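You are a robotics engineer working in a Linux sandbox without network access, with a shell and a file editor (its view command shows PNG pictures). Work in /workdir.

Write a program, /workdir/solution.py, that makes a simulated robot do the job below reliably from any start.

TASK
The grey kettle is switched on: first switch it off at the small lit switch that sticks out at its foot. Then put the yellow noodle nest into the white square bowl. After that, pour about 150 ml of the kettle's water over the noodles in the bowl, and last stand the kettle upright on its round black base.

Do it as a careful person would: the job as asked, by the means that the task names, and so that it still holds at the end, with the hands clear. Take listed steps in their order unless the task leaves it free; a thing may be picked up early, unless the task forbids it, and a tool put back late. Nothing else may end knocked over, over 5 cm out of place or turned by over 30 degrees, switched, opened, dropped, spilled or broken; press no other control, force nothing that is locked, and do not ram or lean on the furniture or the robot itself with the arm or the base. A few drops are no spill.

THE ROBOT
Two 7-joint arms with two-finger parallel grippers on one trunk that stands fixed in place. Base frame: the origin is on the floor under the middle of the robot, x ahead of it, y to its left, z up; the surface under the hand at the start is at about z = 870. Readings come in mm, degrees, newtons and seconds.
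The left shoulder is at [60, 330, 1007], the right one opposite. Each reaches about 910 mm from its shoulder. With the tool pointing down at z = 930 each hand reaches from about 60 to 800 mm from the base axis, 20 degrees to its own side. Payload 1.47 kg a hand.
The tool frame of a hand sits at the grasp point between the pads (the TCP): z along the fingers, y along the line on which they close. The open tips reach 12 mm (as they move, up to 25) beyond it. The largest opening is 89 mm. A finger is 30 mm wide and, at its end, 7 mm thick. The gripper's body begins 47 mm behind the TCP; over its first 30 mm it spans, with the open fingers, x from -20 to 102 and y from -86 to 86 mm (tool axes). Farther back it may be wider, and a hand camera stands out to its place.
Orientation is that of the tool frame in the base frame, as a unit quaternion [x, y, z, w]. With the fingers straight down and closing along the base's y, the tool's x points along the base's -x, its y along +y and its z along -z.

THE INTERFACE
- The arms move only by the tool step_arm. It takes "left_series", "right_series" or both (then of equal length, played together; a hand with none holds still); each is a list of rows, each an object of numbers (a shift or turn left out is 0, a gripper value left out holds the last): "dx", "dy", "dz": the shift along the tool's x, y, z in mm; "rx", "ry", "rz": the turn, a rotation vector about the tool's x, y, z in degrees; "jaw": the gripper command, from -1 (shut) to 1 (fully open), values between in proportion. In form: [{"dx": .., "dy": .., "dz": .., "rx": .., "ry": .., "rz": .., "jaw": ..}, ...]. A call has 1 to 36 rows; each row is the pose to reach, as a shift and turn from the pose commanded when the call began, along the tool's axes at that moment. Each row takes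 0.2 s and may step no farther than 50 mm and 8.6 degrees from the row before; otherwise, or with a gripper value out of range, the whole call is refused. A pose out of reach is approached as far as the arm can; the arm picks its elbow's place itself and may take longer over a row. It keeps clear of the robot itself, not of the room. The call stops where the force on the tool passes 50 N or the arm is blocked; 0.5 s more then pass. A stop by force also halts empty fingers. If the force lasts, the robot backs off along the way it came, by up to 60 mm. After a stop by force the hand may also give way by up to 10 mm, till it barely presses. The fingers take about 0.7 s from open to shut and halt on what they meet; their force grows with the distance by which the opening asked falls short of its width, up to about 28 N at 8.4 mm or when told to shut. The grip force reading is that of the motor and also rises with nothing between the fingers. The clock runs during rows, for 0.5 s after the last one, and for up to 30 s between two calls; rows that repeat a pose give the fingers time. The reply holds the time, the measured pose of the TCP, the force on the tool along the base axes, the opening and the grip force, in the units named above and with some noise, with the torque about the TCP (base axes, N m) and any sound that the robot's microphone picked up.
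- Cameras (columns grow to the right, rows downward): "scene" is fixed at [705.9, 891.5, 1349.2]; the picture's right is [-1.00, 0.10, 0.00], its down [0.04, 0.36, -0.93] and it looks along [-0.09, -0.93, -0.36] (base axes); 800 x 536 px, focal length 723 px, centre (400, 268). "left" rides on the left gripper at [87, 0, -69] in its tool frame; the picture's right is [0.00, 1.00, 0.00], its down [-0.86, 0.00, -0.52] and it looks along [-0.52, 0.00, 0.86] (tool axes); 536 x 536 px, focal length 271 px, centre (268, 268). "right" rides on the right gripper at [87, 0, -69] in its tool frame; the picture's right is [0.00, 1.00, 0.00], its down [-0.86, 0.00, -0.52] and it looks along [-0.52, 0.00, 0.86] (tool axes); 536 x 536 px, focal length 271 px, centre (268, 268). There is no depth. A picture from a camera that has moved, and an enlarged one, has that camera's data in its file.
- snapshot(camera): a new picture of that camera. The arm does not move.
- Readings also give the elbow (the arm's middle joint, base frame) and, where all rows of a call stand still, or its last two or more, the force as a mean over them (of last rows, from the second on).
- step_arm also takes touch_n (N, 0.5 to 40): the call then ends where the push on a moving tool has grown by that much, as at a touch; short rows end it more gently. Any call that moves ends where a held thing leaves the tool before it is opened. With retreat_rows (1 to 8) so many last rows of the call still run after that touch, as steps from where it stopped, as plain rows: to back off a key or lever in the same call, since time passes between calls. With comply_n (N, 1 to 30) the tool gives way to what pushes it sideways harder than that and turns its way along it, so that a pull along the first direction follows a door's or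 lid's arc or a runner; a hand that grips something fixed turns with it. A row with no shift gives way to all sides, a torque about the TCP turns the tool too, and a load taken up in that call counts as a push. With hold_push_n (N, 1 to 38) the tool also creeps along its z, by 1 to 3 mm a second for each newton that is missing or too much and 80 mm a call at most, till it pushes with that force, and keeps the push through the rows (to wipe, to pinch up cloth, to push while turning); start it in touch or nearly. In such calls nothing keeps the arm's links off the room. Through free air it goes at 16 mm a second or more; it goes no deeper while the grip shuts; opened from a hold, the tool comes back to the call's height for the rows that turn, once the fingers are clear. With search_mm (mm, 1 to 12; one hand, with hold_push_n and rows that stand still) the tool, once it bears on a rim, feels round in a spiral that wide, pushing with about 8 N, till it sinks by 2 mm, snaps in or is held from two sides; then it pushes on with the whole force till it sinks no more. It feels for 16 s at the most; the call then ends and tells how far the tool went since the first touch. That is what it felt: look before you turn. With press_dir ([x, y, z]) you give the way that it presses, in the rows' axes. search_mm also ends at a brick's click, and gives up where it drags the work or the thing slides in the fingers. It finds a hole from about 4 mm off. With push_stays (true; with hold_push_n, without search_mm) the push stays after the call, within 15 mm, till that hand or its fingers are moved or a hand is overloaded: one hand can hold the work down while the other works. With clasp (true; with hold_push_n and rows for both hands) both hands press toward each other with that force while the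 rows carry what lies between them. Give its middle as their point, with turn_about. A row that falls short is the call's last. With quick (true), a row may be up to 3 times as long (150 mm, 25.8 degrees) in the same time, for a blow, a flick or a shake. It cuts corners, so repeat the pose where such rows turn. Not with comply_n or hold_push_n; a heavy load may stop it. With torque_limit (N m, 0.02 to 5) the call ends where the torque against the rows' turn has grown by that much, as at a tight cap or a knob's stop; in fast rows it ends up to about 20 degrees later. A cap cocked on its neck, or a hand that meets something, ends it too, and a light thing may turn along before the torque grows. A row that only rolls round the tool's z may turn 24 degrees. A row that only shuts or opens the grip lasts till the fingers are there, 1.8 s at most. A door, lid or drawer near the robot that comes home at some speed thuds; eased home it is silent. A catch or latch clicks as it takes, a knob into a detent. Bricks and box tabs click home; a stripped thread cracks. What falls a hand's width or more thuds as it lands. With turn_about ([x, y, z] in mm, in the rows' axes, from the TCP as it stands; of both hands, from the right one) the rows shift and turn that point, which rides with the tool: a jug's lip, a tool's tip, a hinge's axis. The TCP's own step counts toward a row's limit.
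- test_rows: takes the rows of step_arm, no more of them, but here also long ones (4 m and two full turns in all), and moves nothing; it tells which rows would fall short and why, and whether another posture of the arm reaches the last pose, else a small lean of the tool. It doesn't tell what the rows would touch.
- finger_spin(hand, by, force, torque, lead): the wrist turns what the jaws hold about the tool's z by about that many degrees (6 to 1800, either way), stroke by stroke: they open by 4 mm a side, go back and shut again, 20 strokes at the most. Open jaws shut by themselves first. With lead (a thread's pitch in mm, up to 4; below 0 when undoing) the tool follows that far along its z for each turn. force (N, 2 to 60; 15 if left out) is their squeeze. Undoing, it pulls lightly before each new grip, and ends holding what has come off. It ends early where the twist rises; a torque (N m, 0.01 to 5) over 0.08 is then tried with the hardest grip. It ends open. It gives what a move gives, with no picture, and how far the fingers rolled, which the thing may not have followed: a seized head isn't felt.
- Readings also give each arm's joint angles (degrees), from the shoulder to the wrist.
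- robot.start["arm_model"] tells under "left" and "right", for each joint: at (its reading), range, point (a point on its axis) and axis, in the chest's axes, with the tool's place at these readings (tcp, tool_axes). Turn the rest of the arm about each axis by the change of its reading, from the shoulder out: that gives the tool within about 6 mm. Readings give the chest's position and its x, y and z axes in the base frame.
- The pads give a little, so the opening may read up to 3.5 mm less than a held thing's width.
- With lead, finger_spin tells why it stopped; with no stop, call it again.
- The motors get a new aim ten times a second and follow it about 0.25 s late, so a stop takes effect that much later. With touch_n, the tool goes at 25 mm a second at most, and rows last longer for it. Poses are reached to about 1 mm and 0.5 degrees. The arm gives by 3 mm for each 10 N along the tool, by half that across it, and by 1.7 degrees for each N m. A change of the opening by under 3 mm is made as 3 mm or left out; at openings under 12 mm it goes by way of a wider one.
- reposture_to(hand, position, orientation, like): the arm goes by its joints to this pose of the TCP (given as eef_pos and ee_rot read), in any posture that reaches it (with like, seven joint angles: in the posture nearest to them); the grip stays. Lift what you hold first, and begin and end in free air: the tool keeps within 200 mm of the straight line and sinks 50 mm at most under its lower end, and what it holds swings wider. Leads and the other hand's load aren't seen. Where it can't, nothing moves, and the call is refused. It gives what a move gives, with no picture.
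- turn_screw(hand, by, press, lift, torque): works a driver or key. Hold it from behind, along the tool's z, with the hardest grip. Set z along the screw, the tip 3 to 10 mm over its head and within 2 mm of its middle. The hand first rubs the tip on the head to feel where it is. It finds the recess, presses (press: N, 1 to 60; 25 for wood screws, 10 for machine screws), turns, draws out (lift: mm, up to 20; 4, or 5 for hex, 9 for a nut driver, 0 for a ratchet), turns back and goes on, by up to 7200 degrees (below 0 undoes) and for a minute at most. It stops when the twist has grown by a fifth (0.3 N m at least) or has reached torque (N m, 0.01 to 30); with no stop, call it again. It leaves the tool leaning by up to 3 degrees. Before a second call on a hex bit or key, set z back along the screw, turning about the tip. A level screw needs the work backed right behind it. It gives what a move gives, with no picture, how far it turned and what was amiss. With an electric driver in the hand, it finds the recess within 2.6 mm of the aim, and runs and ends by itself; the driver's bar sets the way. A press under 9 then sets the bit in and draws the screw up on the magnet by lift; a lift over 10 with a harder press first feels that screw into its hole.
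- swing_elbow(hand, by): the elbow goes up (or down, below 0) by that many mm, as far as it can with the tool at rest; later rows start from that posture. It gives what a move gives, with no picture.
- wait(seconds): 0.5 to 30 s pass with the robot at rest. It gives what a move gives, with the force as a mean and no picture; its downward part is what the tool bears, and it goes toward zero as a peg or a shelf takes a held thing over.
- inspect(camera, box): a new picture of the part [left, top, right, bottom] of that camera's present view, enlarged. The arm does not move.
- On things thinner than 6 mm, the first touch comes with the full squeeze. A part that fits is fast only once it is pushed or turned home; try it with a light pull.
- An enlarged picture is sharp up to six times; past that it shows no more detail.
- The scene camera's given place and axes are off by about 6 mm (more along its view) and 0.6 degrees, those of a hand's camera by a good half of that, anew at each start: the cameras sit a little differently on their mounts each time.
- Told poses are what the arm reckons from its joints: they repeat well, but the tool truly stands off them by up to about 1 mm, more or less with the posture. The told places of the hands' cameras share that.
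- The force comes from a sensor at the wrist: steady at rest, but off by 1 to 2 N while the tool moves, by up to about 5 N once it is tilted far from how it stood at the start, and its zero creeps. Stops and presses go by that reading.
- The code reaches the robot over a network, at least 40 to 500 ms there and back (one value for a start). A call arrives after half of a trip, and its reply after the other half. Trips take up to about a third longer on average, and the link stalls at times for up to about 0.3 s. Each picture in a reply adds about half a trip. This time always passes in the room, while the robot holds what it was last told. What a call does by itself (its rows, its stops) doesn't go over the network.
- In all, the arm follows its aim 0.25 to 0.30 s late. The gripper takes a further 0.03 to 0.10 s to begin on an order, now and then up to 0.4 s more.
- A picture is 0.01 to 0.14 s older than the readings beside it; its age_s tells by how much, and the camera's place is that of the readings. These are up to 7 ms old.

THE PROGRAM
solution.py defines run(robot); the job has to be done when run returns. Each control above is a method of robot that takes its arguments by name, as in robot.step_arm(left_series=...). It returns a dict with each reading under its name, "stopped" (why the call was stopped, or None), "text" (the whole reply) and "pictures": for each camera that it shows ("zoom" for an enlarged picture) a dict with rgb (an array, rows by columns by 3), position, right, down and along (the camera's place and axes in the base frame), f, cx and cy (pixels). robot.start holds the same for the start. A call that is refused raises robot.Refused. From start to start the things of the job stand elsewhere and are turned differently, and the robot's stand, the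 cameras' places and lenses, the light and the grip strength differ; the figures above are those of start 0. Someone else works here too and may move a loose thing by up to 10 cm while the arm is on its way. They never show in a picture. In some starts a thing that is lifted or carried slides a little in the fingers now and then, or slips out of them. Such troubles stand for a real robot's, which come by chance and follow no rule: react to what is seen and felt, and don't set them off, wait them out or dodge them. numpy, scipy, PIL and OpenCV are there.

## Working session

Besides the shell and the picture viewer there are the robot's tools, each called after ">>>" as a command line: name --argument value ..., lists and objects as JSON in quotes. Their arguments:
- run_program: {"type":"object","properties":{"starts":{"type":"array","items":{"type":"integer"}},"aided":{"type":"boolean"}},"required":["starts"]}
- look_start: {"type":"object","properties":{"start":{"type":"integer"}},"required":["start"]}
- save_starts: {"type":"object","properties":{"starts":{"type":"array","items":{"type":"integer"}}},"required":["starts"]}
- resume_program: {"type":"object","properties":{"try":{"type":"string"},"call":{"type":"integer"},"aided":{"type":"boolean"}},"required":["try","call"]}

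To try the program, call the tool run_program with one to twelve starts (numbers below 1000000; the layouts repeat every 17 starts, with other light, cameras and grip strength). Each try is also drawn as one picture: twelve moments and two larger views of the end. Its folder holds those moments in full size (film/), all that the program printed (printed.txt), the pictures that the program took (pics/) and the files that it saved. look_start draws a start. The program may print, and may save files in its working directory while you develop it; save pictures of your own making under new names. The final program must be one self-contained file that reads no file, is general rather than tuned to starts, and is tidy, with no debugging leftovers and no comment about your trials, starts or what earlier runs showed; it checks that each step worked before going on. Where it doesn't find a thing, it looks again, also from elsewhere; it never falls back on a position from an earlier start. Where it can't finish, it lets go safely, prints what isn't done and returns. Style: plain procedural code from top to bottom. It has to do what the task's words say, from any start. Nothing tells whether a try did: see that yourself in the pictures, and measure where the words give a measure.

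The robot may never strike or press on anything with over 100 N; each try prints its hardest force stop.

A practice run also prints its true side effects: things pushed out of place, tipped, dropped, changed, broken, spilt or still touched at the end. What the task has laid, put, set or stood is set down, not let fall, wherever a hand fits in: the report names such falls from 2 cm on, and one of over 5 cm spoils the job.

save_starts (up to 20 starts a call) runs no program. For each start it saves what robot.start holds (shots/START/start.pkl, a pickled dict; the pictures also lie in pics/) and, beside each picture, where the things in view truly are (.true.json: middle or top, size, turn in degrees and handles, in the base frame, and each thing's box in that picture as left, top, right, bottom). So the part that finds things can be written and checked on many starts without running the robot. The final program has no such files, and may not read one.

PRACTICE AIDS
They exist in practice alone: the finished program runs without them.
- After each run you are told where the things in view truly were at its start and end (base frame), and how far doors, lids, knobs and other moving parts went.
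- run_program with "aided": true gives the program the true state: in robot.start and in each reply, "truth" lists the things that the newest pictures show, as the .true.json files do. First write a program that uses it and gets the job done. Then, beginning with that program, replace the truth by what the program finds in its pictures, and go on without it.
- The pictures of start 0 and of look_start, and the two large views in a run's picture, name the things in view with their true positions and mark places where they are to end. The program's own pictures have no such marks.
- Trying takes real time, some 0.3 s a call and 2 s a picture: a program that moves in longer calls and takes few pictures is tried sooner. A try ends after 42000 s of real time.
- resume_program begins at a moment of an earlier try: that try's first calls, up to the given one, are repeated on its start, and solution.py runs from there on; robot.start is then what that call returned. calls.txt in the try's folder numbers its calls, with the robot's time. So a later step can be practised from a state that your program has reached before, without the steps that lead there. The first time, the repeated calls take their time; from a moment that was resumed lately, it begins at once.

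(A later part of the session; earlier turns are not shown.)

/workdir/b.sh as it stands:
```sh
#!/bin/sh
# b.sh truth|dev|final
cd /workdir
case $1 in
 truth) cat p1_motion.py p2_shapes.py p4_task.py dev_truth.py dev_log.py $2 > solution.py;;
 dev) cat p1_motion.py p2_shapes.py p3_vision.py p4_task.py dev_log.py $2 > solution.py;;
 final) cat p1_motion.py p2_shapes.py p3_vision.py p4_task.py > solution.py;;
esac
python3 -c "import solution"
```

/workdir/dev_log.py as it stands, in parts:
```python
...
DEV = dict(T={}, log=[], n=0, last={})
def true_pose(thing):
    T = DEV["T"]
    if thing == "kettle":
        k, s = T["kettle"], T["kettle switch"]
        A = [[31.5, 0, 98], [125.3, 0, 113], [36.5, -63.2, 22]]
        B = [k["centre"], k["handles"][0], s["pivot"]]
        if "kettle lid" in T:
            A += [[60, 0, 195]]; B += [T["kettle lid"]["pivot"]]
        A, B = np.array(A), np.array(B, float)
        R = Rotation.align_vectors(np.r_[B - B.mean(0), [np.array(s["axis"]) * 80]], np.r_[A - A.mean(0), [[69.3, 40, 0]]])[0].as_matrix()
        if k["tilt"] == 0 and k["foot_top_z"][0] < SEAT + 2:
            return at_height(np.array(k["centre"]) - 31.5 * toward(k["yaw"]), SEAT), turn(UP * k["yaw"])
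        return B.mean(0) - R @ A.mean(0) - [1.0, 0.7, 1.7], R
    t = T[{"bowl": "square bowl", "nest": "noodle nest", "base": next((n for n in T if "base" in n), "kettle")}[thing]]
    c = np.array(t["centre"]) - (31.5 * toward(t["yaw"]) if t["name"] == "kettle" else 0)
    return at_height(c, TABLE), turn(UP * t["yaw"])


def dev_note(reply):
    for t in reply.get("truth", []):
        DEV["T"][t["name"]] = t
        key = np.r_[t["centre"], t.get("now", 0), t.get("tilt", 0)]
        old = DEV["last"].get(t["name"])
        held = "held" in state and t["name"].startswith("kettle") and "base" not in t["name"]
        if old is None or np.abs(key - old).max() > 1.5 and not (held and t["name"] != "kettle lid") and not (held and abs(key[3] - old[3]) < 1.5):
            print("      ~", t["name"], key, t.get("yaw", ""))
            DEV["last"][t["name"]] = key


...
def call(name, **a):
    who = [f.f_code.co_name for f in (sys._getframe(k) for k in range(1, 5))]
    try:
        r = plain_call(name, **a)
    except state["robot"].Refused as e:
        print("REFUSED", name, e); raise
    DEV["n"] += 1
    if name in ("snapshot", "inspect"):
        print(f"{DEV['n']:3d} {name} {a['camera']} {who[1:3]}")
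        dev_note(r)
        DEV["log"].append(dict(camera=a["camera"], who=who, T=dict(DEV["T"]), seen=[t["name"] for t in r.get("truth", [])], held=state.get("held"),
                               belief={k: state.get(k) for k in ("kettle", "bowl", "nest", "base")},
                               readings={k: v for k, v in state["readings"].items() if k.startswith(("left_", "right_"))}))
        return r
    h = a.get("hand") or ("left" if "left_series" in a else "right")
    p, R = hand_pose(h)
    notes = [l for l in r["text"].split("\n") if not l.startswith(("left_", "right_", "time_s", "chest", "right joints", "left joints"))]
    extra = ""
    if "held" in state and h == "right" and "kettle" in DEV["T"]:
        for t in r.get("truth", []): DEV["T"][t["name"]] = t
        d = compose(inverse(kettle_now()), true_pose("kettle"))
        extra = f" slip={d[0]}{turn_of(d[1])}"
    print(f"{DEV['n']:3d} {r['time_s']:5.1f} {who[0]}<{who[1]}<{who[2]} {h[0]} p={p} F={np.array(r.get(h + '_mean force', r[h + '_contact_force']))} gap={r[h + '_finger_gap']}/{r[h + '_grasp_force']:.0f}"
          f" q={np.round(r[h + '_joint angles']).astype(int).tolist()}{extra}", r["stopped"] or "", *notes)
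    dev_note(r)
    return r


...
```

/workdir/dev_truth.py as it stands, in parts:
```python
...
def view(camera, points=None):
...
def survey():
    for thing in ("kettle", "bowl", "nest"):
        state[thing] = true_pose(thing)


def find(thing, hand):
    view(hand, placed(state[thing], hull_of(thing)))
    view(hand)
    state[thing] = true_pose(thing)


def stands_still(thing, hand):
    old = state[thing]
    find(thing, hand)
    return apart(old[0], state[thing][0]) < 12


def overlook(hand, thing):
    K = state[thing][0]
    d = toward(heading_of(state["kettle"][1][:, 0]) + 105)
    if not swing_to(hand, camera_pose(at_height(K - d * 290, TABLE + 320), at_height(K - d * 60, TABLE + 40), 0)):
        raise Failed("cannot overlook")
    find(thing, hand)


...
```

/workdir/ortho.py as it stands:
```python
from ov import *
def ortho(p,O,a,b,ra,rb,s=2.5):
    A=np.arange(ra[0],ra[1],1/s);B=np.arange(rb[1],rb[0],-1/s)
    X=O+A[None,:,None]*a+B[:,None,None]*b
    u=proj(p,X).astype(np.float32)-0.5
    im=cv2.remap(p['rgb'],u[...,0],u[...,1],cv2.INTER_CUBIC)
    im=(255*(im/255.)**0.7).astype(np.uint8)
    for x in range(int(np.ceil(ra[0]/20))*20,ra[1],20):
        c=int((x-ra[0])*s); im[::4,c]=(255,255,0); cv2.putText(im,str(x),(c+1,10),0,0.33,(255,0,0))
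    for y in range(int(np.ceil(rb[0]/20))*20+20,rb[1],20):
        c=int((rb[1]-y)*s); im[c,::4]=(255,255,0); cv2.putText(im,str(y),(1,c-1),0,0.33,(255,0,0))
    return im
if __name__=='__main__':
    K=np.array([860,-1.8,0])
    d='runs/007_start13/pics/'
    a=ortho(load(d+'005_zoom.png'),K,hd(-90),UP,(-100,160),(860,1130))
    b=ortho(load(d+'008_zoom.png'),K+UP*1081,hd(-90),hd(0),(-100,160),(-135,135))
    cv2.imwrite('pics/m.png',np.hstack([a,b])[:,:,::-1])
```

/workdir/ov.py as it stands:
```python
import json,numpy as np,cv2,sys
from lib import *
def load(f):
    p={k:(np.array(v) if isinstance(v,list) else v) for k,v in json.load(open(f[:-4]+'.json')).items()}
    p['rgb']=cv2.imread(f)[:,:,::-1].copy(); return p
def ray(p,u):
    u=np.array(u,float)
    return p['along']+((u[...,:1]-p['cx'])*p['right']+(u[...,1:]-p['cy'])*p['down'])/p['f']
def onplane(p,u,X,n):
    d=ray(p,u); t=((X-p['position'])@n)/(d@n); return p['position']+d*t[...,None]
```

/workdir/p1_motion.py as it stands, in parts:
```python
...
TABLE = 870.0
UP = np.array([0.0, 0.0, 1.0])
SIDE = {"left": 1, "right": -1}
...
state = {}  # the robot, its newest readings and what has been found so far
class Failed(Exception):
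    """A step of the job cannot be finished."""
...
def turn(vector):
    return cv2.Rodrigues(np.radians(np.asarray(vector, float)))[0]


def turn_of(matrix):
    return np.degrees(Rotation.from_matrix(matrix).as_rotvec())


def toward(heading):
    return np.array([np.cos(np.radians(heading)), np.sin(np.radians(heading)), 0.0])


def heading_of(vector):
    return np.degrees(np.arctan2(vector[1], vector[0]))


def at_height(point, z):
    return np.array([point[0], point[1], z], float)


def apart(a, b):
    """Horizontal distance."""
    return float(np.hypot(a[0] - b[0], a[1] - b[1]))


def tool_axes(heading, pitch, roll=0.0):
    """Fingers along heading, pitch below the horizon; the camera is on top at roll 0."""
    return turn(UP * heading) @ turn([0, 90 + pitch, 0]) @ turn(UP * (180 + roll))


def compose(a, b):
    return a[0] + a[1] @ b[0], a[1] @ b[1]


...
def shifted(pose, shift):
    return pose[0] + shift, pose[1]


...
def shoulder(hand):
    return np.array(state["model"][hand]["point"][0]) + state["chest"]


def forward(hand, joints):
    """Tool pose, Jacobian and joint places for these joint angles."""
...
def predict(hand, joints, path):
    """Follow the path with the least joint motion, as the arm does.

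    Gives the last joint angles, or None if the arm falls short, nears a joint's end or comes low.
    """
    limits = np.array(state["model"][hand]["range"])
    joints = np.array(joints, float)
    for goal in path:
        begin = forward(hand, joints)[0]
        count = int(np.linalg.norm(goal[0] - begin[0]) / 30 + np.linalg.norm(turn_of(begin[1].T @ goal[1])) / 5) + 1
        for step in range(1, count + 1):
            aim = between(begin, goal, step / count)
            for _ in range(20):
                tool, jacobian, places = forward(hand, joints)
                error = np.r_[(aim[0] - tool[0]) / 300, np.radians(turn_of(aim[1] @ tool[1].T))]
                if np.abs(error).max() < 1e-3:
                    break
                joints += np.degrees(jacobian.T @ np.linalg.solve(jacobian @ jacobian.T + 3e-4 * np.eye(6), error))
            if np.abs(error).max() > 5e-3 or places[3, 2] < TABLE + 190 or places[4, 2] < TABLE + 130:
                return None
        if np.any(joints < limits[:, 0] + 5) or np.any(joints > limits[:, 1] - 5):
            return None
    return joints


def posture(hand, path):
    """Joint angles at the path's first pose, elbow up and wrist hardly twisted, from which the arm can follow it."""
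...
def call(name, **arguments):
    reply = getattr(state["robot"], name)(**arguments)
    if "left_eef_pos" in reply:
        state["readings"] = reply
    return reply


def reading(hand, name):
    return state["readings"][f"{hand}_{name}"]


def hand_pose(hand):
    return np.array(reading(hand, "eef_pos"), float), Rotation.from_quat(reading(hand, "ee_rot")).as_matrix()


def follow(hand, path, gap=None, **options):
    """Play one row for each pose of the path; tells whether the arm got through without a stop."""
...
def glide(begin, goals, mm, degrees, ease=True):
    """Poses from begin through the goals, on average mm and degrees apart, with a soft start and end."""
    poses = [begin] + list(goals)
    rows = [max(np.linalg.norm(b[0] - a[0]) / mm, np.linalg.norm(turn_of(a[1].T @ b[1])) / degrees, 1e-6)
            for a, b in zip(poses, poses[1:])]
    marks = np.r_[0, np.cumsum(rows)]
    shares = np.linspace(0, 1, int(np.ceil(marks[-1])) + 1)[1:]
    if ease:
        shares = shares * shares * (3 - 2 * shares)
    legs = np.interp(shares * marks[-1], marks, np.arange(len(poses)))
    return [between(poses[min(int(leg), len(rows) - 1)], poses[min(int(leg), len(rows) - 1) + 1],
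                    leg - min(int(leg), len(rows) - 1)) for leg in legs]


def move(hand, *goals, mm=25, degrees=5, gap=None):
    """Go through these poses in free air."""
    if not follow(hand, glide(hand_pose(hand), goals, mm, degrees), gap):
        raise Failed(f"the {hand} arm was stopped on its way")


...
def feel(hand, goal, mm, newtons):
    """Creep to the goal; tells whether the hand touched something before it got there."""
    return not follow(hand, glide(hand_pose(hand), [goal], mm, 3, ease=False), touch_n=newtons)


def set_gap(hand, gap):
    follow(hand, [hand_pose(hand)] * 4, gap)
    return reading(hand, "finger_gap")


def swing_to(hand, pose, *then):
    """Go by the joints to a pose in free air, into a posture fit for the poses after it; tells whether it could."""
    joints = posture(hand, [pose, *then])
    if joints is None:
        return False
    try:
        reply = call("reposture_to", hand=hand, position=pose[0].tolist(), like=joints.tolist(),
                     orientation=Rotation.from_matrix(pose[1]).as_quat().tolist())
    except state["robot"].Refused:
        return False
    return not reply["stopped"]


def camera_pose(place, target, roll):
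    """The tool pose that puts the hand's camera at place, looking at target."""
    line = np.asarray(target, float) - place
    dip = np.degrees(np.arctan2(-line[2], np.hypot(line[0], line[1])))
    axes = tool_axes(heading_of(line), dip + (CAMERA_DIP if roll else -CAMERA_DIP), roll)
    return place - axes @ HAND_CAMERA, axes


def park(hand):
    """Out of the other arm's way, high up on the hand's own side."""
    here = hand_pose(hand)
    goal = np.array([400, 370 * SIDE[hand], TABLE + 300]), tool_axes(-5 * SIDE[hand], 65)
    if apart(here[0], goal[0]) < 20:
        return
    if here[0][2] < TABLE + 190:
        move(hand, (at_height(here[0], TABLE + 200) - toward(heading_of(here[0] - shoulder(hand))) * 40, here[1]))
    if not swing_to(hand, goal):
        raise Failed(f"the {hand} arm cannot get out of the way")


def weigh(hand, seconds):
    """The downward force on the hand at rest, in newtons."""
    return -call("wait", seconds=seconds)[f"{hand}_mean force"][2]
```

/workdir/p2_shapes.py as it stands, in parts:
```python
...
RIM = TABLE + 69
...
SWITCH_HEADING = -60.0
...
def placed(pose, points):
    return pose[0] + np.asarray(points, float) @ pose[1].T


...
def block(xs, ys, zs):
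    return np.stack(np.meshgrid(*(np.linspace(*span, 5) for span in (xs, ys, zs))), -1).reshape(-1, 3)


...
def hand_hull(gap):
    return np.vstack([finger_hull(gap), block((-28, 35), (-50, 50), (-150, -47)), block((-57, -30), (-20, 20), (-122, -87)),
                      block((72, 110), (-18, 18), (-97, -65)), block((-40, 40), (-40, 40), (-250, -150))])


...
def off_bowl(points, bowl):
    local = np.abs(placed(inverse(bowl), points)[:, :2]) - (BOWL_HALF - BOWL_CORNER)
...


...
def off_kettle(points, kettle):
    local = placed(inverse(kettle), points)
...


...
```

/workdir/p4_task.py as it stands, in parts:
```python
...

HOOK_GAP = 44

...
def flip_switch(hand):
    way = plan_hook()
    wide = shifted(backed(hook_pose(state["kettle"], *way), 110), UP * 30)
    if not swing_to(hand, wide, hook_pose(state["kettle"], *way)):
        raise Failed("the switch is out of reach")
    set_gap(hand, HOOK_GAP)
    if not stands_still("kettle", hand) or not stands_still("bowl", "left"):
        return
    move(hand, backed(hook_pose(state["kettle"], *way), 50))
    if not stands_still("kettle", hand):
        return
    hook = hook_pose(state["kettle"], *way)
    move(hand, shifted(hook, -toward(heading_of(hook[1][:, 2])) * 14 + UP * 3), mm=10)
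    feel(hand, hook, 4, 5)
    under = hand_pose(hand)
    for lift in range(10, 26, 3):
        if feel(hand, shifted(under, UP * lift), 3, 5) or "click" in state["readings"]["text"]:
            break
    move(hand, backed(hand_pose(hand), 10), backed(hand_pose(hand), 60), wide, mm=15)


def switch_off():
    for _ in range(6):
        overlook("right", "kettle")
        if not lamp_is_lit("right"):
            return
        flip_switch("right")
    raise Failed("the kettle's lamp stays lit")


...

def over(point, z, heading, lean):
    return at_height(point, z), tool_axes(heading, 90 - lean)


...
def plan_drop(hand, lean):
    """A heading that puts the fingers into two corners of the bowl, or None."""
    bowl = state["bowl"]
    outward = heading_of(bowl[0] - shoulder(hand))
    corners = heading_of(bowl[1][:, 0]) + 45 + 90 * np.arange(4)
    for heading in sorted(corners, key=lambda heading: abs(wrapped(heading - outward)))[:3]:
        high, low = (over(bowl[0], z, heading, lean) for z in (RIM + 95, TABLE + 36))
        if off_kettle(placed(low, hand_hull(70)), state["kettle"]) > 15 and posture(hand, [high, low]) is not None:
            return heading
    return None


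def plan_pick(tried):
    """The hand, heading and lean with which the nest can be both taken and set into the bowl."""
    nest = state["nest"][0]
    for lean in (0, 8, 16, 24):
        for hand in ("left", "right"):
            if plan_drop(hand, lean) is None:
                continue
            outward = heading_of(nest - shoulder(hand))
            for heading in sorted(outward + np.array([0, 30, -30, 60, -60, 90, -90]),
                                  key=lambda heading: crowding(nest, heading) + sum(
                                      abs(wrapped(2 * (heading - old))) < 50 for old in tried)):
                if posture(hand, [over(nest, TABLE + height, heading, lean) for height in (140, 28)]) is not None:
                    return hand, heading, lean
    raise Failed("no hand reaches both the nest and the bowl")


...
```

```bash
cd /workdir; python3 - <<'E'
s=open('p1_motion.py').read()
s=s.replace('''        if np.any(joints < limits[:, 0] + 5) or np.any(joints > limits[:, 1] - 5):''','''        if np.any(joints < limits[:, 0] + 5) or np.any(joints > limits[:, 1] - 5) or joints[3] < 30:''')
s=s.replace("None if the arm falls short, nears a joint's end or comes low","None if the arm is stretched out, nears a joint's end or comes low")
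old=s[s.index('def swing_to('):s.index('def camera_pose(')]
new='''def aloft(hand, pose):
    """The pose raised into the free air over the counter, and drawn in if it is far out."""
    rise, line = max(0, TABLE + 240 - pose[0][2]), pose[0] - shoulder(hand)
    return shifted(pose, UP * rise - toward(heading_of(line)) * rise * np.interp(np.hypot(*line[:2]), [400, 600], [0, 0.5]))


def swing(hand, pose, joints):
    reply = call("reposture_to", hand=hand, position=pose[0].tolist(), like=joints.tolist(),
                 orientation=Rotation.from_matrix(pose[1]).as_quat().tolist())
    if reply["stopped"]:
        raise Failed(f"the {hand} arm was stopped on its way")


def swing_is_free(hand, joints):
    """Whether the hand stays high and off the kettle while the joints turn evenly to these angles."""
    for between_joints in np.linspace(reading(hand, "joint angles"), joints, 12)[1:-1]:
        hull = placed(forward(hand, between_joints)[0], hand_hull(89))
        if hull[:, 2].min() < RIM + 60 or "kettle" in state and off_kettle(hull, state["kettle"]) < 25:
            return False
    return True


def resting_pose(hand):
    return np.array([400, 370 * SIDE[hand], TABLE + 300]), tool_axes(-5 * SIDE[hand], 65)


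def park(hand):
    """Out of the other arm's way, high up on the hand's own side."""
    here, rest = hand_pose(hand), resting_pose(hand)
    if apart(here[0], rest[0]) > 20:
        joints = posture(hand, [rest])
        move(hand, aloft(hand, here))
        if not swing_is_free(hand, joints):
            move(hand, (at_height(here[0] + (rest[0] - here[0]) / 3, TABLE + 330), here[1]))
        swing(hand, rest, joints)


def travel(hand, pose, *then):
    """Go to the pose from above, in a posture fit for the poses after it; tells whether there is one."""
    above = aloft(hand, pose)
    joints = posture(hand, [above, pose, *then])
    if joints is None:
        return False
    move(hand, aloft(hand, hand_pose(hand)))
    if not swing_is_free(hand, joints):
        park(hand)
    swing(hand, above, joints)
    move(hand, pose)
    return True


'''
s=s.replace(old,new)
old=s[s.rindex('def park('):s.index('def weigh(')]
s=s.replace(old,'')
s=s.replace('''    """Go through these poses in free air."""
    if not follow(hand, glide(hand_pose(hand), goals, mm, degrees), gap):
''','''    """Go through these poses in free air."""
    path = glide(hand_pose(hand), goals, mm, degrees)
    if not follow(hand, path, gap):
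''')
s=s.replace("np.linspace(0, 1, int(np.ceil(marks[-1])) + 1)[1:]","np.linspace(0, 1, int(np.ceil(marks[-1] - 0.01)) + 1)[1:]")
open('p1_motion.py','w').write(s)

s=open('p4_task.py').read()
old=s[s.index('HOOK_GAP = 44'):s.index('def switch_off():')]
new='''SWITCH_GAP = 42
SWITCH_TURN = 12


def pinch_pose(pitch, turned=0.0):
    """The fingers on both sides of the switch's paddle, turned with it about its pivot."""
    pivot, spin = np.array([-73.0, 0.0, 22.0]), turn([0, turned, 0])
    pose = pivot + spin @ (np.array([-131.0, 0.0, 24.0 + (pitch - 42) / 4]) - pivot), spin @ tool_axes(0, pitch)
    return compose(compose(state["kettle"], (np.zeros(3), turn(UP * (SWITCH_HEADING + 180)))), pose)


def backed(pose, mm):
    return pose[0] - pose[1][:, 2] * mm, pose[1]


def room_at_switch(pitch, bowl):
    hull = np.vstack([placed(backed(pinch_pose(pitch), mm), hand_hull(SWITCH_GAP)) for mm in (0, 10, 20)])
    return off_bowl(hull, bowl)


def make_room(pitch):
    """Slide the bowl away from the switch with the fingers in its corners, just as far as the hand needs."""
    hand = "right"
    away = toward(heading_of(state["bowl"][0] - pinch_pose(pitch)[0]))
    needed = next(mm for mm in range(0, 200, 4) if room_at_switch(pitch, shifted(state["bowl"], away * mm)) > 7)
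    heading, lean = next(((heading, lean) for lean in LEANS if (heading := plan_drop(hand, lean)) is not None), (None, 0))
    if heading is None or not travel(hand, *(over(state["bowl"][0], z, heading, lean) for z in (RIM + 95, TABLE + 40))):
        raise Failed("the bowl is in the way of the switch")
    set_gap(hand, 66)
    if not stands_still("bowl", hand):
        return
    move(hand, over(state["bowl"][0], RIM + 30, heading, lean), mm=15)
    if not feel(hand, over(state["bowl"][0], TABLE + 40, heading, lean), 5, 4):
        follow(hand, glide(hand_pose(hand), [shifted(hand_pose(hand), away * (needed + 6))], 4, 3), touch_n=10)
        move(hand, shifted(hand_pose(hand), -away * 5))
    move(hand, over(hand_pose(hand)[0], RIM + 95, heading, lean), mm=15)
    find("bowl", hand)


def flip_switch(hand):
    """Pinch the paddle and turn it up; lifting it alone would tip the kettle."""
    pitch = next((pitch for pitch in (44, 48) if room_at_switch(pitch, state["bowl"]) > 15), 51)
    if room_at_switch(pitch, state["bowl"]) < 4:
        make_room(pitch)
        return
    wide = shifted(backed(pinch_pose(pitch), 110), UP * 30)
    if not travel(hand, wide, pinch_pose(pitch), pinch_pose(pitch, SWITCH_TURN)):
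        raise Failed("the switch is out of reach")
    set_gap(hand, SWITCH_GAP)
    if not stands_still("kettle", hand) or not stands_still("bowl", hand):
        return
    move(hand, backed(pinch_pose(pitch), 55))
    if not stands_still("kettle", hand):
        return
    if not feel(hand, pinch_pose(pitch), 5, 4) and set_gap(hand, 20) > 22:
        for turned in range(4, SWITCH_TURN + 1, 2):
            follow(hand, [pinch_pose(pitch, turned - 1)] + [pinch_pose(pitch, turned)] * 2)
            if "click" in state["readings"]["text"]:
                break
    set_gap(hand, SWITCH_GAP)
    move(hand, backed(hand_pose(hand), 50), wide, mm=15)


'''
s=s.replace(old,new)
s=s.replace("def over(point","LEANS = (0, 8, 16, 24)\n\n\ndef over(point").replace("for lean in (0, 8, 16, 24):","for lean in LEANS:")
s=s.replace("swing_to(","travel(")
s=s.replace('''        if off_kettle(placed(low, hand_hull(70)), state["kettle"]) > 15 and posture(hand, [high, low]) is not None:''','''        if (off_kettle(placed(low, hand_hull(70)), state["kettle"]) > 15
                and posture(hand, [aloft(hand, high), high, low]) is not None):''')
s=s.replace('''                if posture(hand, [over(nest, TABLE + height, heading, lean) for height in (140, 28)]) is not None:''','''                high, low = (over(nest, TABLE + height, heading, lean) for height in (140, 28))
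                if posture(hand, [aloft(hand, high), high, low]) is not None:''')
open('p4_task.py','w').write(s)
s=open('dev_truth.py').read()
s=s.replace("swing_to(hand, camera_pose(at_height(K - d * 290, TABLE + 320), at_height(K - d * 60, TABLE + 40), 0))","travel(hand, camera_pose(at_height(K - d * 290, TABLE + 370), at_height(K - d * 110, TABLE + 40), 0))")
open('dev_truth.py','w').write(s)
s=open('dev_log.py').read()
s=s.replace('''        DEV["T"][t["name"]] = t
        key''','''        if "centre" not in t: continue
        DEV["T"][t["name"]] = t
        key''').replace('''for t in r.get("truth", []): DEV["T"][t["name"]] = t''','''for t in r.get("truth", []):
            if "centre" in t: DEV["T"][t["name"]] = t''').replace('''next((n for n in T if "base" in n), "kettle")''','''"kettle base" if "kettle base" in T else "kettle"''')
s=s.replace('''if old is None or np.abs''','''if old is None: DEV["last"][t["name"]] = key
        elif np.abs''').replace('''r["stopped"] or "", *notes)''','''*[n[:110] for n in notes])''').replace('''{who[0]}<{who[1]}<{who[2]}''','''{'<'.join(who[1:])}''')
open('dev_log.py','w').write(s)
E
cat > x1.py <<'E'


def plain_run(robot):
    state.update(robot=robot, readings=robot.start, model=robot.start["arm_model"], chest=np.array(robot.start["chest position"]))
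    survey()
    P = np.array([620, -60, 1130.0]), tool_axes(0, 45)
    travel("right", P); set_gap("right", 42)
    for roll in (0, 90):
        move("right", (P[0], tool_axes(0, 45, roll)))
        Q = hand_pose("right")
        for c in ([-45, 0, -75], [95, 0, -75], [0, 0, -10])[:3 if roll == 0 else 1]:
            X = placed(Q, c if roll == 0 else [0, 0, -60])
            if roll == 0 or 1:
                pose = camera_pose(X + [0, 290, 0], X, 180)
                if not travel("left", pose): print("no"); continue
                view("left", X + block((-75, 75), (0, 0), (-75, 75)))
    move("right", (P[0], tool_axes(0, 45, 0)))
    park("left")
    move("right", (P[0], tool_axes(0, 45, -90)))
    X = placed(hand_pose("right"), [0, 0, -60]); travel("left", camera_pose(X + [0, 320, 0], X, 180)); view("left", X + block((-95, 95), (0, 0), (-95, 95)))
    park("left")
    move("right", (P[0], tool_axes(0, 45, 0)))
    switch_off()
E
./b.sh truth; python3 mock.py $(seq 0 16) 2>&1 | cut -c1-300; grep -c make_room pics/mock*.txt | grep -v ":0"; ./b.sh truth x1.py
```

```text
0 t 186 calls 148 [] ['DEV poured 143.8602666242884 81.0', 'cpu 7.1']
1 t 186 calls 148 [] ['DEV poured 143.88191441462885 81.0', 'cpu 5.3']
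2 t 189 calls 150 [] ['DEV poured 143.86706208595277 81.0', 'cpu 5.2']
3 t 187 calls 151 [] ['DEV poured 143.91703440490008 81.0', 'cpu 5.3']
4 t 186 calls 148 [] ['DEV poured 143.92307899154596 81.0', 'cpu 5.2']
5 t 190 calls 150 [] ['DEV poured 143.86439022864383 81.0', 'cpu 9.5']
6 t 186 calls 148 [] ['DEV poured 143.89980829310454 81.0', 'cpu 5.2']
7 t 190 calls 150 [] ['DEV poured 143.87467010850133 81.0', 'cpu 5.1']
8 t 193 calls 150 [] ['DEV poured 143.88832722555492 81.0', 'cpu 4.9']
9 t 189 calls 151 [] ['DEV poured 143.89568818980922 81.0', 'cpu 4.3']
10 t 130 calls 104 [] ["Stopped: the kettle's lamp stays lit. Not done: switch the kettle off, put the nest into the bowl, lift the kettle, pour the water, stand the kettle on its base.", 'cpu 3.5']
11 t 188 calls 151 [] ['DEV poured 143.90155480451457 81.0', 'cpu 5.1']
12 t 130 calls 104 [] ["Stopped: the kettle's lamp stays lit. Not done: switch the kettle off, put the nest into the bowl, lift the kettle, pour the water, stand the kettle on its base.", 'cpu 2.8']
13 t 183 calls 149 [] ['DEV poured 143.87313776474025 81.0', 'cpu 5.0']
14 t 182 calls 148 [] ['DEV poured 143.8661900999421 81.0', 'cpu 5.0']
15 t 191 calls 150 [] ['DEV poured 143.8950096869764 81.0', 'cpu 5.1']
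16 t 186 calls 149 [] ['DEV poured 143.91512392458029 81.0', 'cpu 5.6']
pics/mock10.txt:42
pics/mock12.txt:42
```

>>> run_program --starts '[12]' --aided true

```text
start 12: the program crashed; ended at 17 s after 8 calls; force stops 0; side effects: none; picture: runs/011_start12/film.png
truly, at the start (base frame, mm): kettle switch middle [764.0, -107.0, 899.0], turned to 14.0 degrees (shut 0.0, open 14.0); noodle nest middle [239.0, 129.0, 884.0], turned -179.0 degrees; square bowl middle [622.0, -159.0, 904.0], turned 60.0 degrees; kettle middle [860.0, -84.0, 984.0], turned -90.0 degrees; kitchen scale tare button middle [484.0, 105.0, 889.0], slid to -0.0 (shut 0.0, open 2.0); dish cloth middle [332.0, -294.0, 885.0], its own corners [[401.0, -181.0, 871.0], [404.0, -330.0, 874.0], [295.0, -387.0, 872.0], [184.0, -252.0, 866.0]], 40% lying open; kitchen scale middle [570.0, 160.0, 879.0], turned -90.0 degrees
truly, at the end (base frame, mm): kettle switch middle [764.0, -107.0, 899.0], turned to 14.0 degrees (shut 0.0, open 14.0); noodle nest middle [239.0, 129.0, 884.0], turned -179.0 degrees; square bowl middle [622.0, -159.0, 904.0], turned 60.0 degrees; kettle middle [860.0, -84.0, 984.0], turned -90.0 degrees; kettle lid middle [861.0, -56.0, 1085.0], turned to -0.0 degrees (shut 0.0, open 82.0); kitchen scale tare button middle [484.0, 105.0, 889.0], slid to -0.0 (shut 0.0, open 2.0); kitchen scale middle [570.0, 160.0, 879.0], turned -90.0 degrees; kettle base middle [860.0, -52.0, 881.0], turned -90.0 degrees; lid middle [770.0, 220.0, 929.0], turned -90.0 degrees; food box middle [770.0, 220.0, 900.0], turned -90.0 degrees; kettle base plug middle [1038.0, 60.0, 1020.0], turned -90.0 degrees; dish cloth middle [332.0, -294.0, 885.0], its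 own corners [[401.0, -181.0, 871.0], [404.0, -330.0, 874.0], [295.0, -387.0, 872.0], [184.0, -252.0, 866.0]], 40% lying open
truly, parts that move: kettle switch turns from 0 (shut) to 14 (open) degrees: 14 at the start, 14 to 14 on the way, 14 at the end; kitchen scale tare button slides from 0 (shut) to 2 (open) mm: -0 at the start, -0 to -0 on the way, -0 at the end; kettle lid turns from 0 (shut) to 82 (open) degrees: -0 at the start, -0 to -0 on the way, -0 at the end
  1   4.8 swing<travel<plain_run r p=[ 620.3  -60.2 1130.3] F=[-0.1  0.3 -0.2] gap=88.8/0 q=[41, 2, -11, 106, -35, 38, 52]
  2   5.8 follow<move<travel r p=[ 620.1  -60.2 1129.5] F=[-0.1  0.3 -0.2] gap=88.8/0 q=[41, 1, -11, 106, -36, 37, 53]
  3   7.9 follow<set_gap<plain_run r p=[ 620.1  -60.2 1129.6] F=[-0.   0.5 -0.3] gap=42.0/0 q=[41, 1, -11, 106, -36, 37, 53]
  4   9.0 follow<move<plain_run r p=[ 619.1  -59.7 1129. ] F=[-0.3  0.4 -0.4] gap=42.0/0 q=[42, 2, -11, 106, -36, 38, 53]
  5  14.6 swing<travel<plain_run l p=[ 534.4  126.1 1189. ] F=[-0.2 -0.1 -3. ] gap=88.8/0 q=[12, -1, -13, 99, 59, 86, 82]
  6  15.7 follow<move<travel l p=[ 534.1  126.  1188.6] F=[-0.2 -0.2 -3.3] gap=88.8/0 q=[12, -1, -13, 100, 59, 85, 82]
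  7 inspect left ['view', 'plain_run']
REFUSED reposture_to it found no way there; nothing moved
cpu 0.4
Traceback (most recent call last):
  File "solution.py", line 875, in run
    plain_run(robot)
    ~~~~~~~~~^^^^^^^
  File "solution.py", line 893, in plain_run
    if not travel("left", pose): print("no"); continue
           ~~~~~~^^^^^^^^^^^^^^
  File "solution.py", line 252, in travel
    swing(hand, above, joints)
    ~~~~~^^^^^^^^^^^^^^^^^^^^^
  File "solution.py", line 213, in swing
    reply = call("reposture_to", hand=hand, position=pose[0].tolist(), like=joints.tolist(),
  File "solution.py", line 841, in call
    r = plain_call(name, **a)
  File "solution.py", line 142, in call
    reply = getattr(state["robot"], name)(**arguments)
Refused: it found no way there; nothing moved
```

```bash
cd /workdir; python3 - <<'E'
s=open('x1.py').read()
s=s[:s.index('    P = np')]+'''    P = np.array([600, -140, 1130.0]), tool_axes(0, 45)
    travel("right", P); set_gap("right", 42)
    X = placed(P, [10, 0, -75])
    travel("left", camera_pose(X + [0, 420, 0], X, 180))
    for roll, c in ((0, [-45, 0, -75]), (0, [95, 0, -75]), (0, [0, 0, -10]), (90, [0, 0, -60]), (-90, [0, 0, -60])):
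        R = tool_axes(0, 45, roll)
        move("right", (X - R @ c, R))
        view("left", X + block((-75, 75), (0, 0), (-75, 75)))
    park("left")
    move("right", (P[0], tool_axes(0, 45, 0)))
    switch_off()
'''
open('x1.py','w').write(s)
s=open('p1_motion.py').read()
s=s.replace('''    path = glide(hand_pose(hand), goals, mm, degrees)
    if not follow(hand, path, gap):
''','''    here = hand_pose(hand)
    if all(np.linalg.norm(goal[0] - here[0]) < 1.5 and np.linalg.norm(turn_of(here[1].T @ goal[1])) < 1 for goal in goals):
        return
    if not follow(hand, glide(here, goals, mm, degrees)):
''').replace("def move(hand, *goals, mm=25, degrees=5, gap=None):","def move(hand, *goals, mm=25, degrees=5):")
open('p1_motion.py','w').write(s)
E
./b.sh truth x1.py
```

```text
(no output)
```

>>> run_program --starts '[12]' --aided true

```text
start 12: the program ran to its end; ended at 94 s after 57 calls; force stops 0; side effects: none; picture: runs/012_start12/film.png
truly, at the start (base frame, mm): kettle switch middle [764.0, -107.0, 899.0], turned to 14.0 degrees (shut 0.0, open 14.0); noodle nest middle [239.0, 129.0, 884.0], turned -179.0 degrees; square bowl middle [622.0, -159.0, 904.0], turned 60.0 degrees; kettle middle [860.0, -84.0, 984.0], turned -90.0 degrees; kitchen scale tare button middle [484.0, 105.0, 889.0], slid to -0.0 (shut 0.0, open 2.0); dish cloth middle [332.0, -294.0, 885.0], its own corners [[401.0, -181.0, 871.0], [404.0, -330.0, 874.0], [295.0, -387.0, 872.0], [184.0, -252.0, 866.0]], 40% lying open; kitchen scale middle [570.0, 160.0, 879.0], turned -90.0 degrees
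truly, at the end (base frame, mm): kettle switch middle [764.0, -109.0, 908.0], turned to 0.0 degrees (shut 0.0, open 14.0); noodle nest middle [239.0, 129.0, 884.0], turned -179.0 degrees; square bowl middle [563.0, -195.0, 904.0], turned 59.0 degrees; kettle middle [860.0, -84.0, 984.0], turned -89.0 degrees; kettle lid middle [861.0, -56.0, 1085.0], turned to -0.0 degrees (shut 0.0, open 82.0); tongs middle [575.0, 464.0, 885.0], turned -90.0 degrees; kitchen scale tare button middle [484.0, 105.0, 889.0], slid to -0.0 (shut 0.0, open 2.0); measuring jug middle [350.0, 635.0, 942.0], turned -90.0 degrees; kettle base middle [860.0, -52.0, 881.0], turned -90.0 degrees; kitchen scale middle [570.0, 160.0, 879.0], turned -90.0 degrees; dish cloth middle [332.0, -294.0, 885.0], its own corners [[401.0, -181.0, 871.0], [404.0, -330.0, 874.0], [295.0, -387.0, 872.0], [184.0, -252.0, 866.0]], 40% lying open; lid middle [770.0, 220.0, 929.0], turned -90.0 degrees
truly, parts that move: kettle switch turns from 0 (shut) to 14 (open) degrees: 14 at the start, 0 to 14 on the way, 0 at the end; kitchen scale tare button slides from 0 (shut) to 2 (open) mm: -0 at the start, -0 to -0 on the way, -0 at the end; kettle lid turns from 0 (shut) to 82 (open) degrees: -0 at the start, -0 to -0 on the way, -0 at the end
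0.0 swing<travel<overlook r p=[ 595.2 -123.7 1130.4] F=[-0.2  0.4 -0.2] gap=66.0/0 q=[2, -12, 16, 132, -28, 0, 32]
 32 inspect right ['view', 'find']
 33 snapshot right ['view', 'find']
 34 inspect right ['view', 'lamp_is_lit']
 35  63.9 swing<travel<flip_switch r p=[ 641.1 -166.6 1109.6] F=[-0.2  0.3 -0.2] gap=66.0/0 q=[16, -2, -2, 114, 22, 30, -32]
 36  65.6 follow<move<travel r p=[ 682.6 -155.5 1023.4] F=[-0.1  0.5 -0.6] gap=66.0/0 q=[16, 10, 0, 112, 32, 19, -41]
 37  67.4 follow<set_gap<flip_switch r p=[ 683.1 -155.4 1023.1] F=[-0.1  0.3 -0.2] gap=42.0/0 q=[16, 10, 0, 112, 31, 19, -41]
 38 inspect right ['view', 'find']
 39 snapshot right ['view', 'find']
 40 inspect right ['view', 'find']
 41 snapshot right ['view', 'find']
 42  71.1 follow<move<flip_switch r p=[ 714.7 -136.6  952.4] F=[-0.2  0.3 -0.1] gap=42.0/0 q=[14, 22, 4, 108, 38, 12, -47]
 43 inspect right ['view', 'find']
 44 snapshot right ['view', 'find']
 45  75.5 follow<feel<flip_switch r p=[ 746.2 -117.7  911.8] F=[-0.2  0.4 -0.1] gap=42.0/0 q=[14, 32, 5, 100, 37, 9, -47]
 46  77.4 follow<set_gap<flip_switch r p=[ 745.9 -117.3  912.3] F=[-2.1  0.   0.2] gap=26.0/22 q=[14, 32, 5, 99, 36, 10, -46]
 47  78.9 follow<flip_switch<switch_off r p=[ 746.7 -117.   913.6] F=[-2.3  1.8 -1.7] gap=26.0/22 q=[19, 32, -1, 97, 32, 15, -40]
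 48  80.3 follow<flip_switch<switch_off r p=[ 747.4 -118.2  916.3] F=[ 2.   2.7 -5.1] gap=26.0/22 q=[20, 32, -4, 95, 29, 20, -37]
      ~ kettle switch [ 765.  -109.   901.    10.7    0. ] 
 49  81.8 follow<flip_switch<switch_off r p=[ 747.3 -117.9  919.4] F=[-1.   1.3 -6. ] gap=26.0/22 q=[22, 33, -6, 93, 26, 23, -34]
      ~ kettle switch [ 764.  -109.   903.     7.4    0. ] 
 50  83.3 follow<flip_switch<switch_off r p=[ 747.5 -117.8  925.6] F=[-6.  -0.1 -2.5] gap=26.0/22 q=[23, 33, -8, 91, 25, 26, -32] heard: click
      ~ kettle switch [ 764. -109.  908.    0.    0.] 
 51  85.7 follow<set_gap<flip_switch r p=[ 747.6 -118.   925.6] F=[-0.5  0.3 -0.5] gap=42.4/0 q=[22, 33, -8, 91, 25, 27, -32]
 52  88.3 follow<move<flip_switch r p=[ 683.  -154.2 1021.3] F=[-0.1  0.4 -0.1] gap=42.4/0 q=[20, 10, -5, 113, 33, 18, -41]
 53  90.2 follow<move<travel r p=[ 639.8 -166.3 1110.6] F=[-0.2  0.4 -0.1] gap=42.4/0 q=[20, -3, -6, 114, 21, 29, -30]
 54  92.4 swing<travel<overlook r p=[ 594.9 -123.3 1130.5] F=[-0.1  0.1  0.3] gap=42.4/0 q=[1, -13, 16, 132, -29, 0, 33]
 55 inspect right ['view', 'find']
 56 snapshot right ['view', 'find']
 57 inspect right ['view', 'lamp_is_lit']
cpu 1.8
```

```bash
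cd /workdir; sed -n 14,36p runs/012_start12/printed.txt | cut -c1-170; cat > data.py <<'E'
import pickle,glob,json,cv2,numpy as np,os
from scipy.spatial.transform import Rotation
def load(f):
    p={k:(np.array(v) if isinstance(v,list) else v) for k,v in json.load(open(f[:-4]+'.json')).items()}
    p['rgb']=cv2.imread(f)[:,:,::-1].copy(); p['file']=f; return p
def run_log(d):
    L=pickle.load(open(d+'/log.pkl','rb'))
    fs=[f for f in sorted(glob.glob(d+'/pics/*.png')) if not os.path.basename(f).startswith('000')]
    assert len(fs)==len(L['log']),(d,len(fs),len(L['log']))
    for e,f in zip(L['log'],fs): e['file']=f
    return L
def hp(r,h): return np.array(r[h+'_eef_pos']),Rotation.from_quat(r[h+'_ee_rot']).as_matrix()
E
cat > t.py <<'E'
from ortho import ortho
from data import *
L=run_log('runs/012_start12')['log']
out=[]
for i,e in enumerate(L[:5]):
    P,R=hp(e['readings'],'right'); p=load(e['file'])
    a=R[:,0] if i<3 else R[:,1]
    c=[-45,95,0,0,0][i]
    out.append(ortho(p,P,a,-R[:,2],(c-80,c+80),(-30,150),2.4))
cv2.imwrite('pics/m.png',np.hstack(out)[:,:,::-1])
E
python3 t.py
```

```text
 14  33.4 swing<park<plain_run l p=[ 400.3  370.5 1169.8] F=[ 0.2 -0.3 -0.2] gap=88.8/0 q=[-8, -43, -2, 128, 5, 71, -15]
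 15  34.9 follow<move<plain_run r p=[ 597.1 -138.3 1145.3] F=[-0.2  0.3 -0.4] gap=42.0/0 q=[-89, -85, 53, 112, 89, 81, 175] right hand out of reach, approached as far as 
 16  39.0 swing<travel<overlook r p=[ 594.9 -123.5 1129.6] F=[ 0.1  0.2 -0.6] gap=42.0/0 q=[-1, -13, 18, 132, -27, 0, 31]
 17 inspect right ['view', 'find']
 18 snapshot right ['view', 'find']
 19 inspect right ['view', 'lamp_is_lit']
 20  43.6 swing<travel<make_room r p=[ 588.1 -169.3 1109.9] F=[-0.2 -0.1 -0.1] gap=42.0/0 q=[16, 17, 1, 72, 0, 91, 2]
 21  45.5 follow<move<travel r p=[ 621.4 -159.  1033.7] F=[-0.3 -0.1  0.2] gap=42.0/0 q=[16, 22, 1, 77, 0, 81, 2]
 22  47.4 follow<set_gap<make_room r p=[ 621.5 -159.1 1034.1] F=[-0.2 -0.1  0. ] gap=66.0/0 q=[16, 22, 1, 76, 0, 81, 2]
 23 inspect right ['view', 'find']
 24 snapshot right ['view', 'find']
 25  50.4 follow<move<make_room r p=[ 621.8 -159.   969.4] F=[-0.3  0.1 -0.1] gap=66.0/0 q=[16, 23, 1, 86, 0, 71, 3]
      ~ square bowl [ 564. -194.  904.    0.    0.] 59.0
 26  52.2 follow<feel<make_room r p=[ 622.7 -158.8  958.3] F=[-0.8 -0.1  1.2] gap=66.0/0 q=[16, 24, 1, 87, -1, 69, 3] stopped in row 5 (right hand): the force on the tool
 27  54.3 follow<move<make_room r p=[ 622.7 -159.1 1033.7] F=[ 0.   0.  -0.2] gap=66.0/0 q=[16, 23, 2, 76, -1, 81, 2]
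 28 inspect right ['view', 'find']
 29 snapshot right ['view', 'find']
 30  57.1 follow<move<travel r p=[ 588.2 -169.5 1110.1] F=[-0.2  0.2 -0.3] gap=66.0/0 q=[16, 17, 2, 72, 0, 91, 2]
 31  60.0 swing<travel<overlook r p=[ 595.2 -123.7 1130.4] F=[-0.2  0.4 -0.2] gap=66.0/0 q=[2, -12, 16, 132, -28, 0, 32]
 32 inspect right ['view', 'find']
 33 snapshot right ['view', 'find']
 34 inspect right ['view', 'lamp_is_lit']
 35  63.9 swing<travel<flip_switch r p=[ 641.1 -166.6 1109.6] F=[-0.2  0.3 -0.2] gap=66.0/0 q=[16, -2, -2, 114, 22, 30, -32]
```

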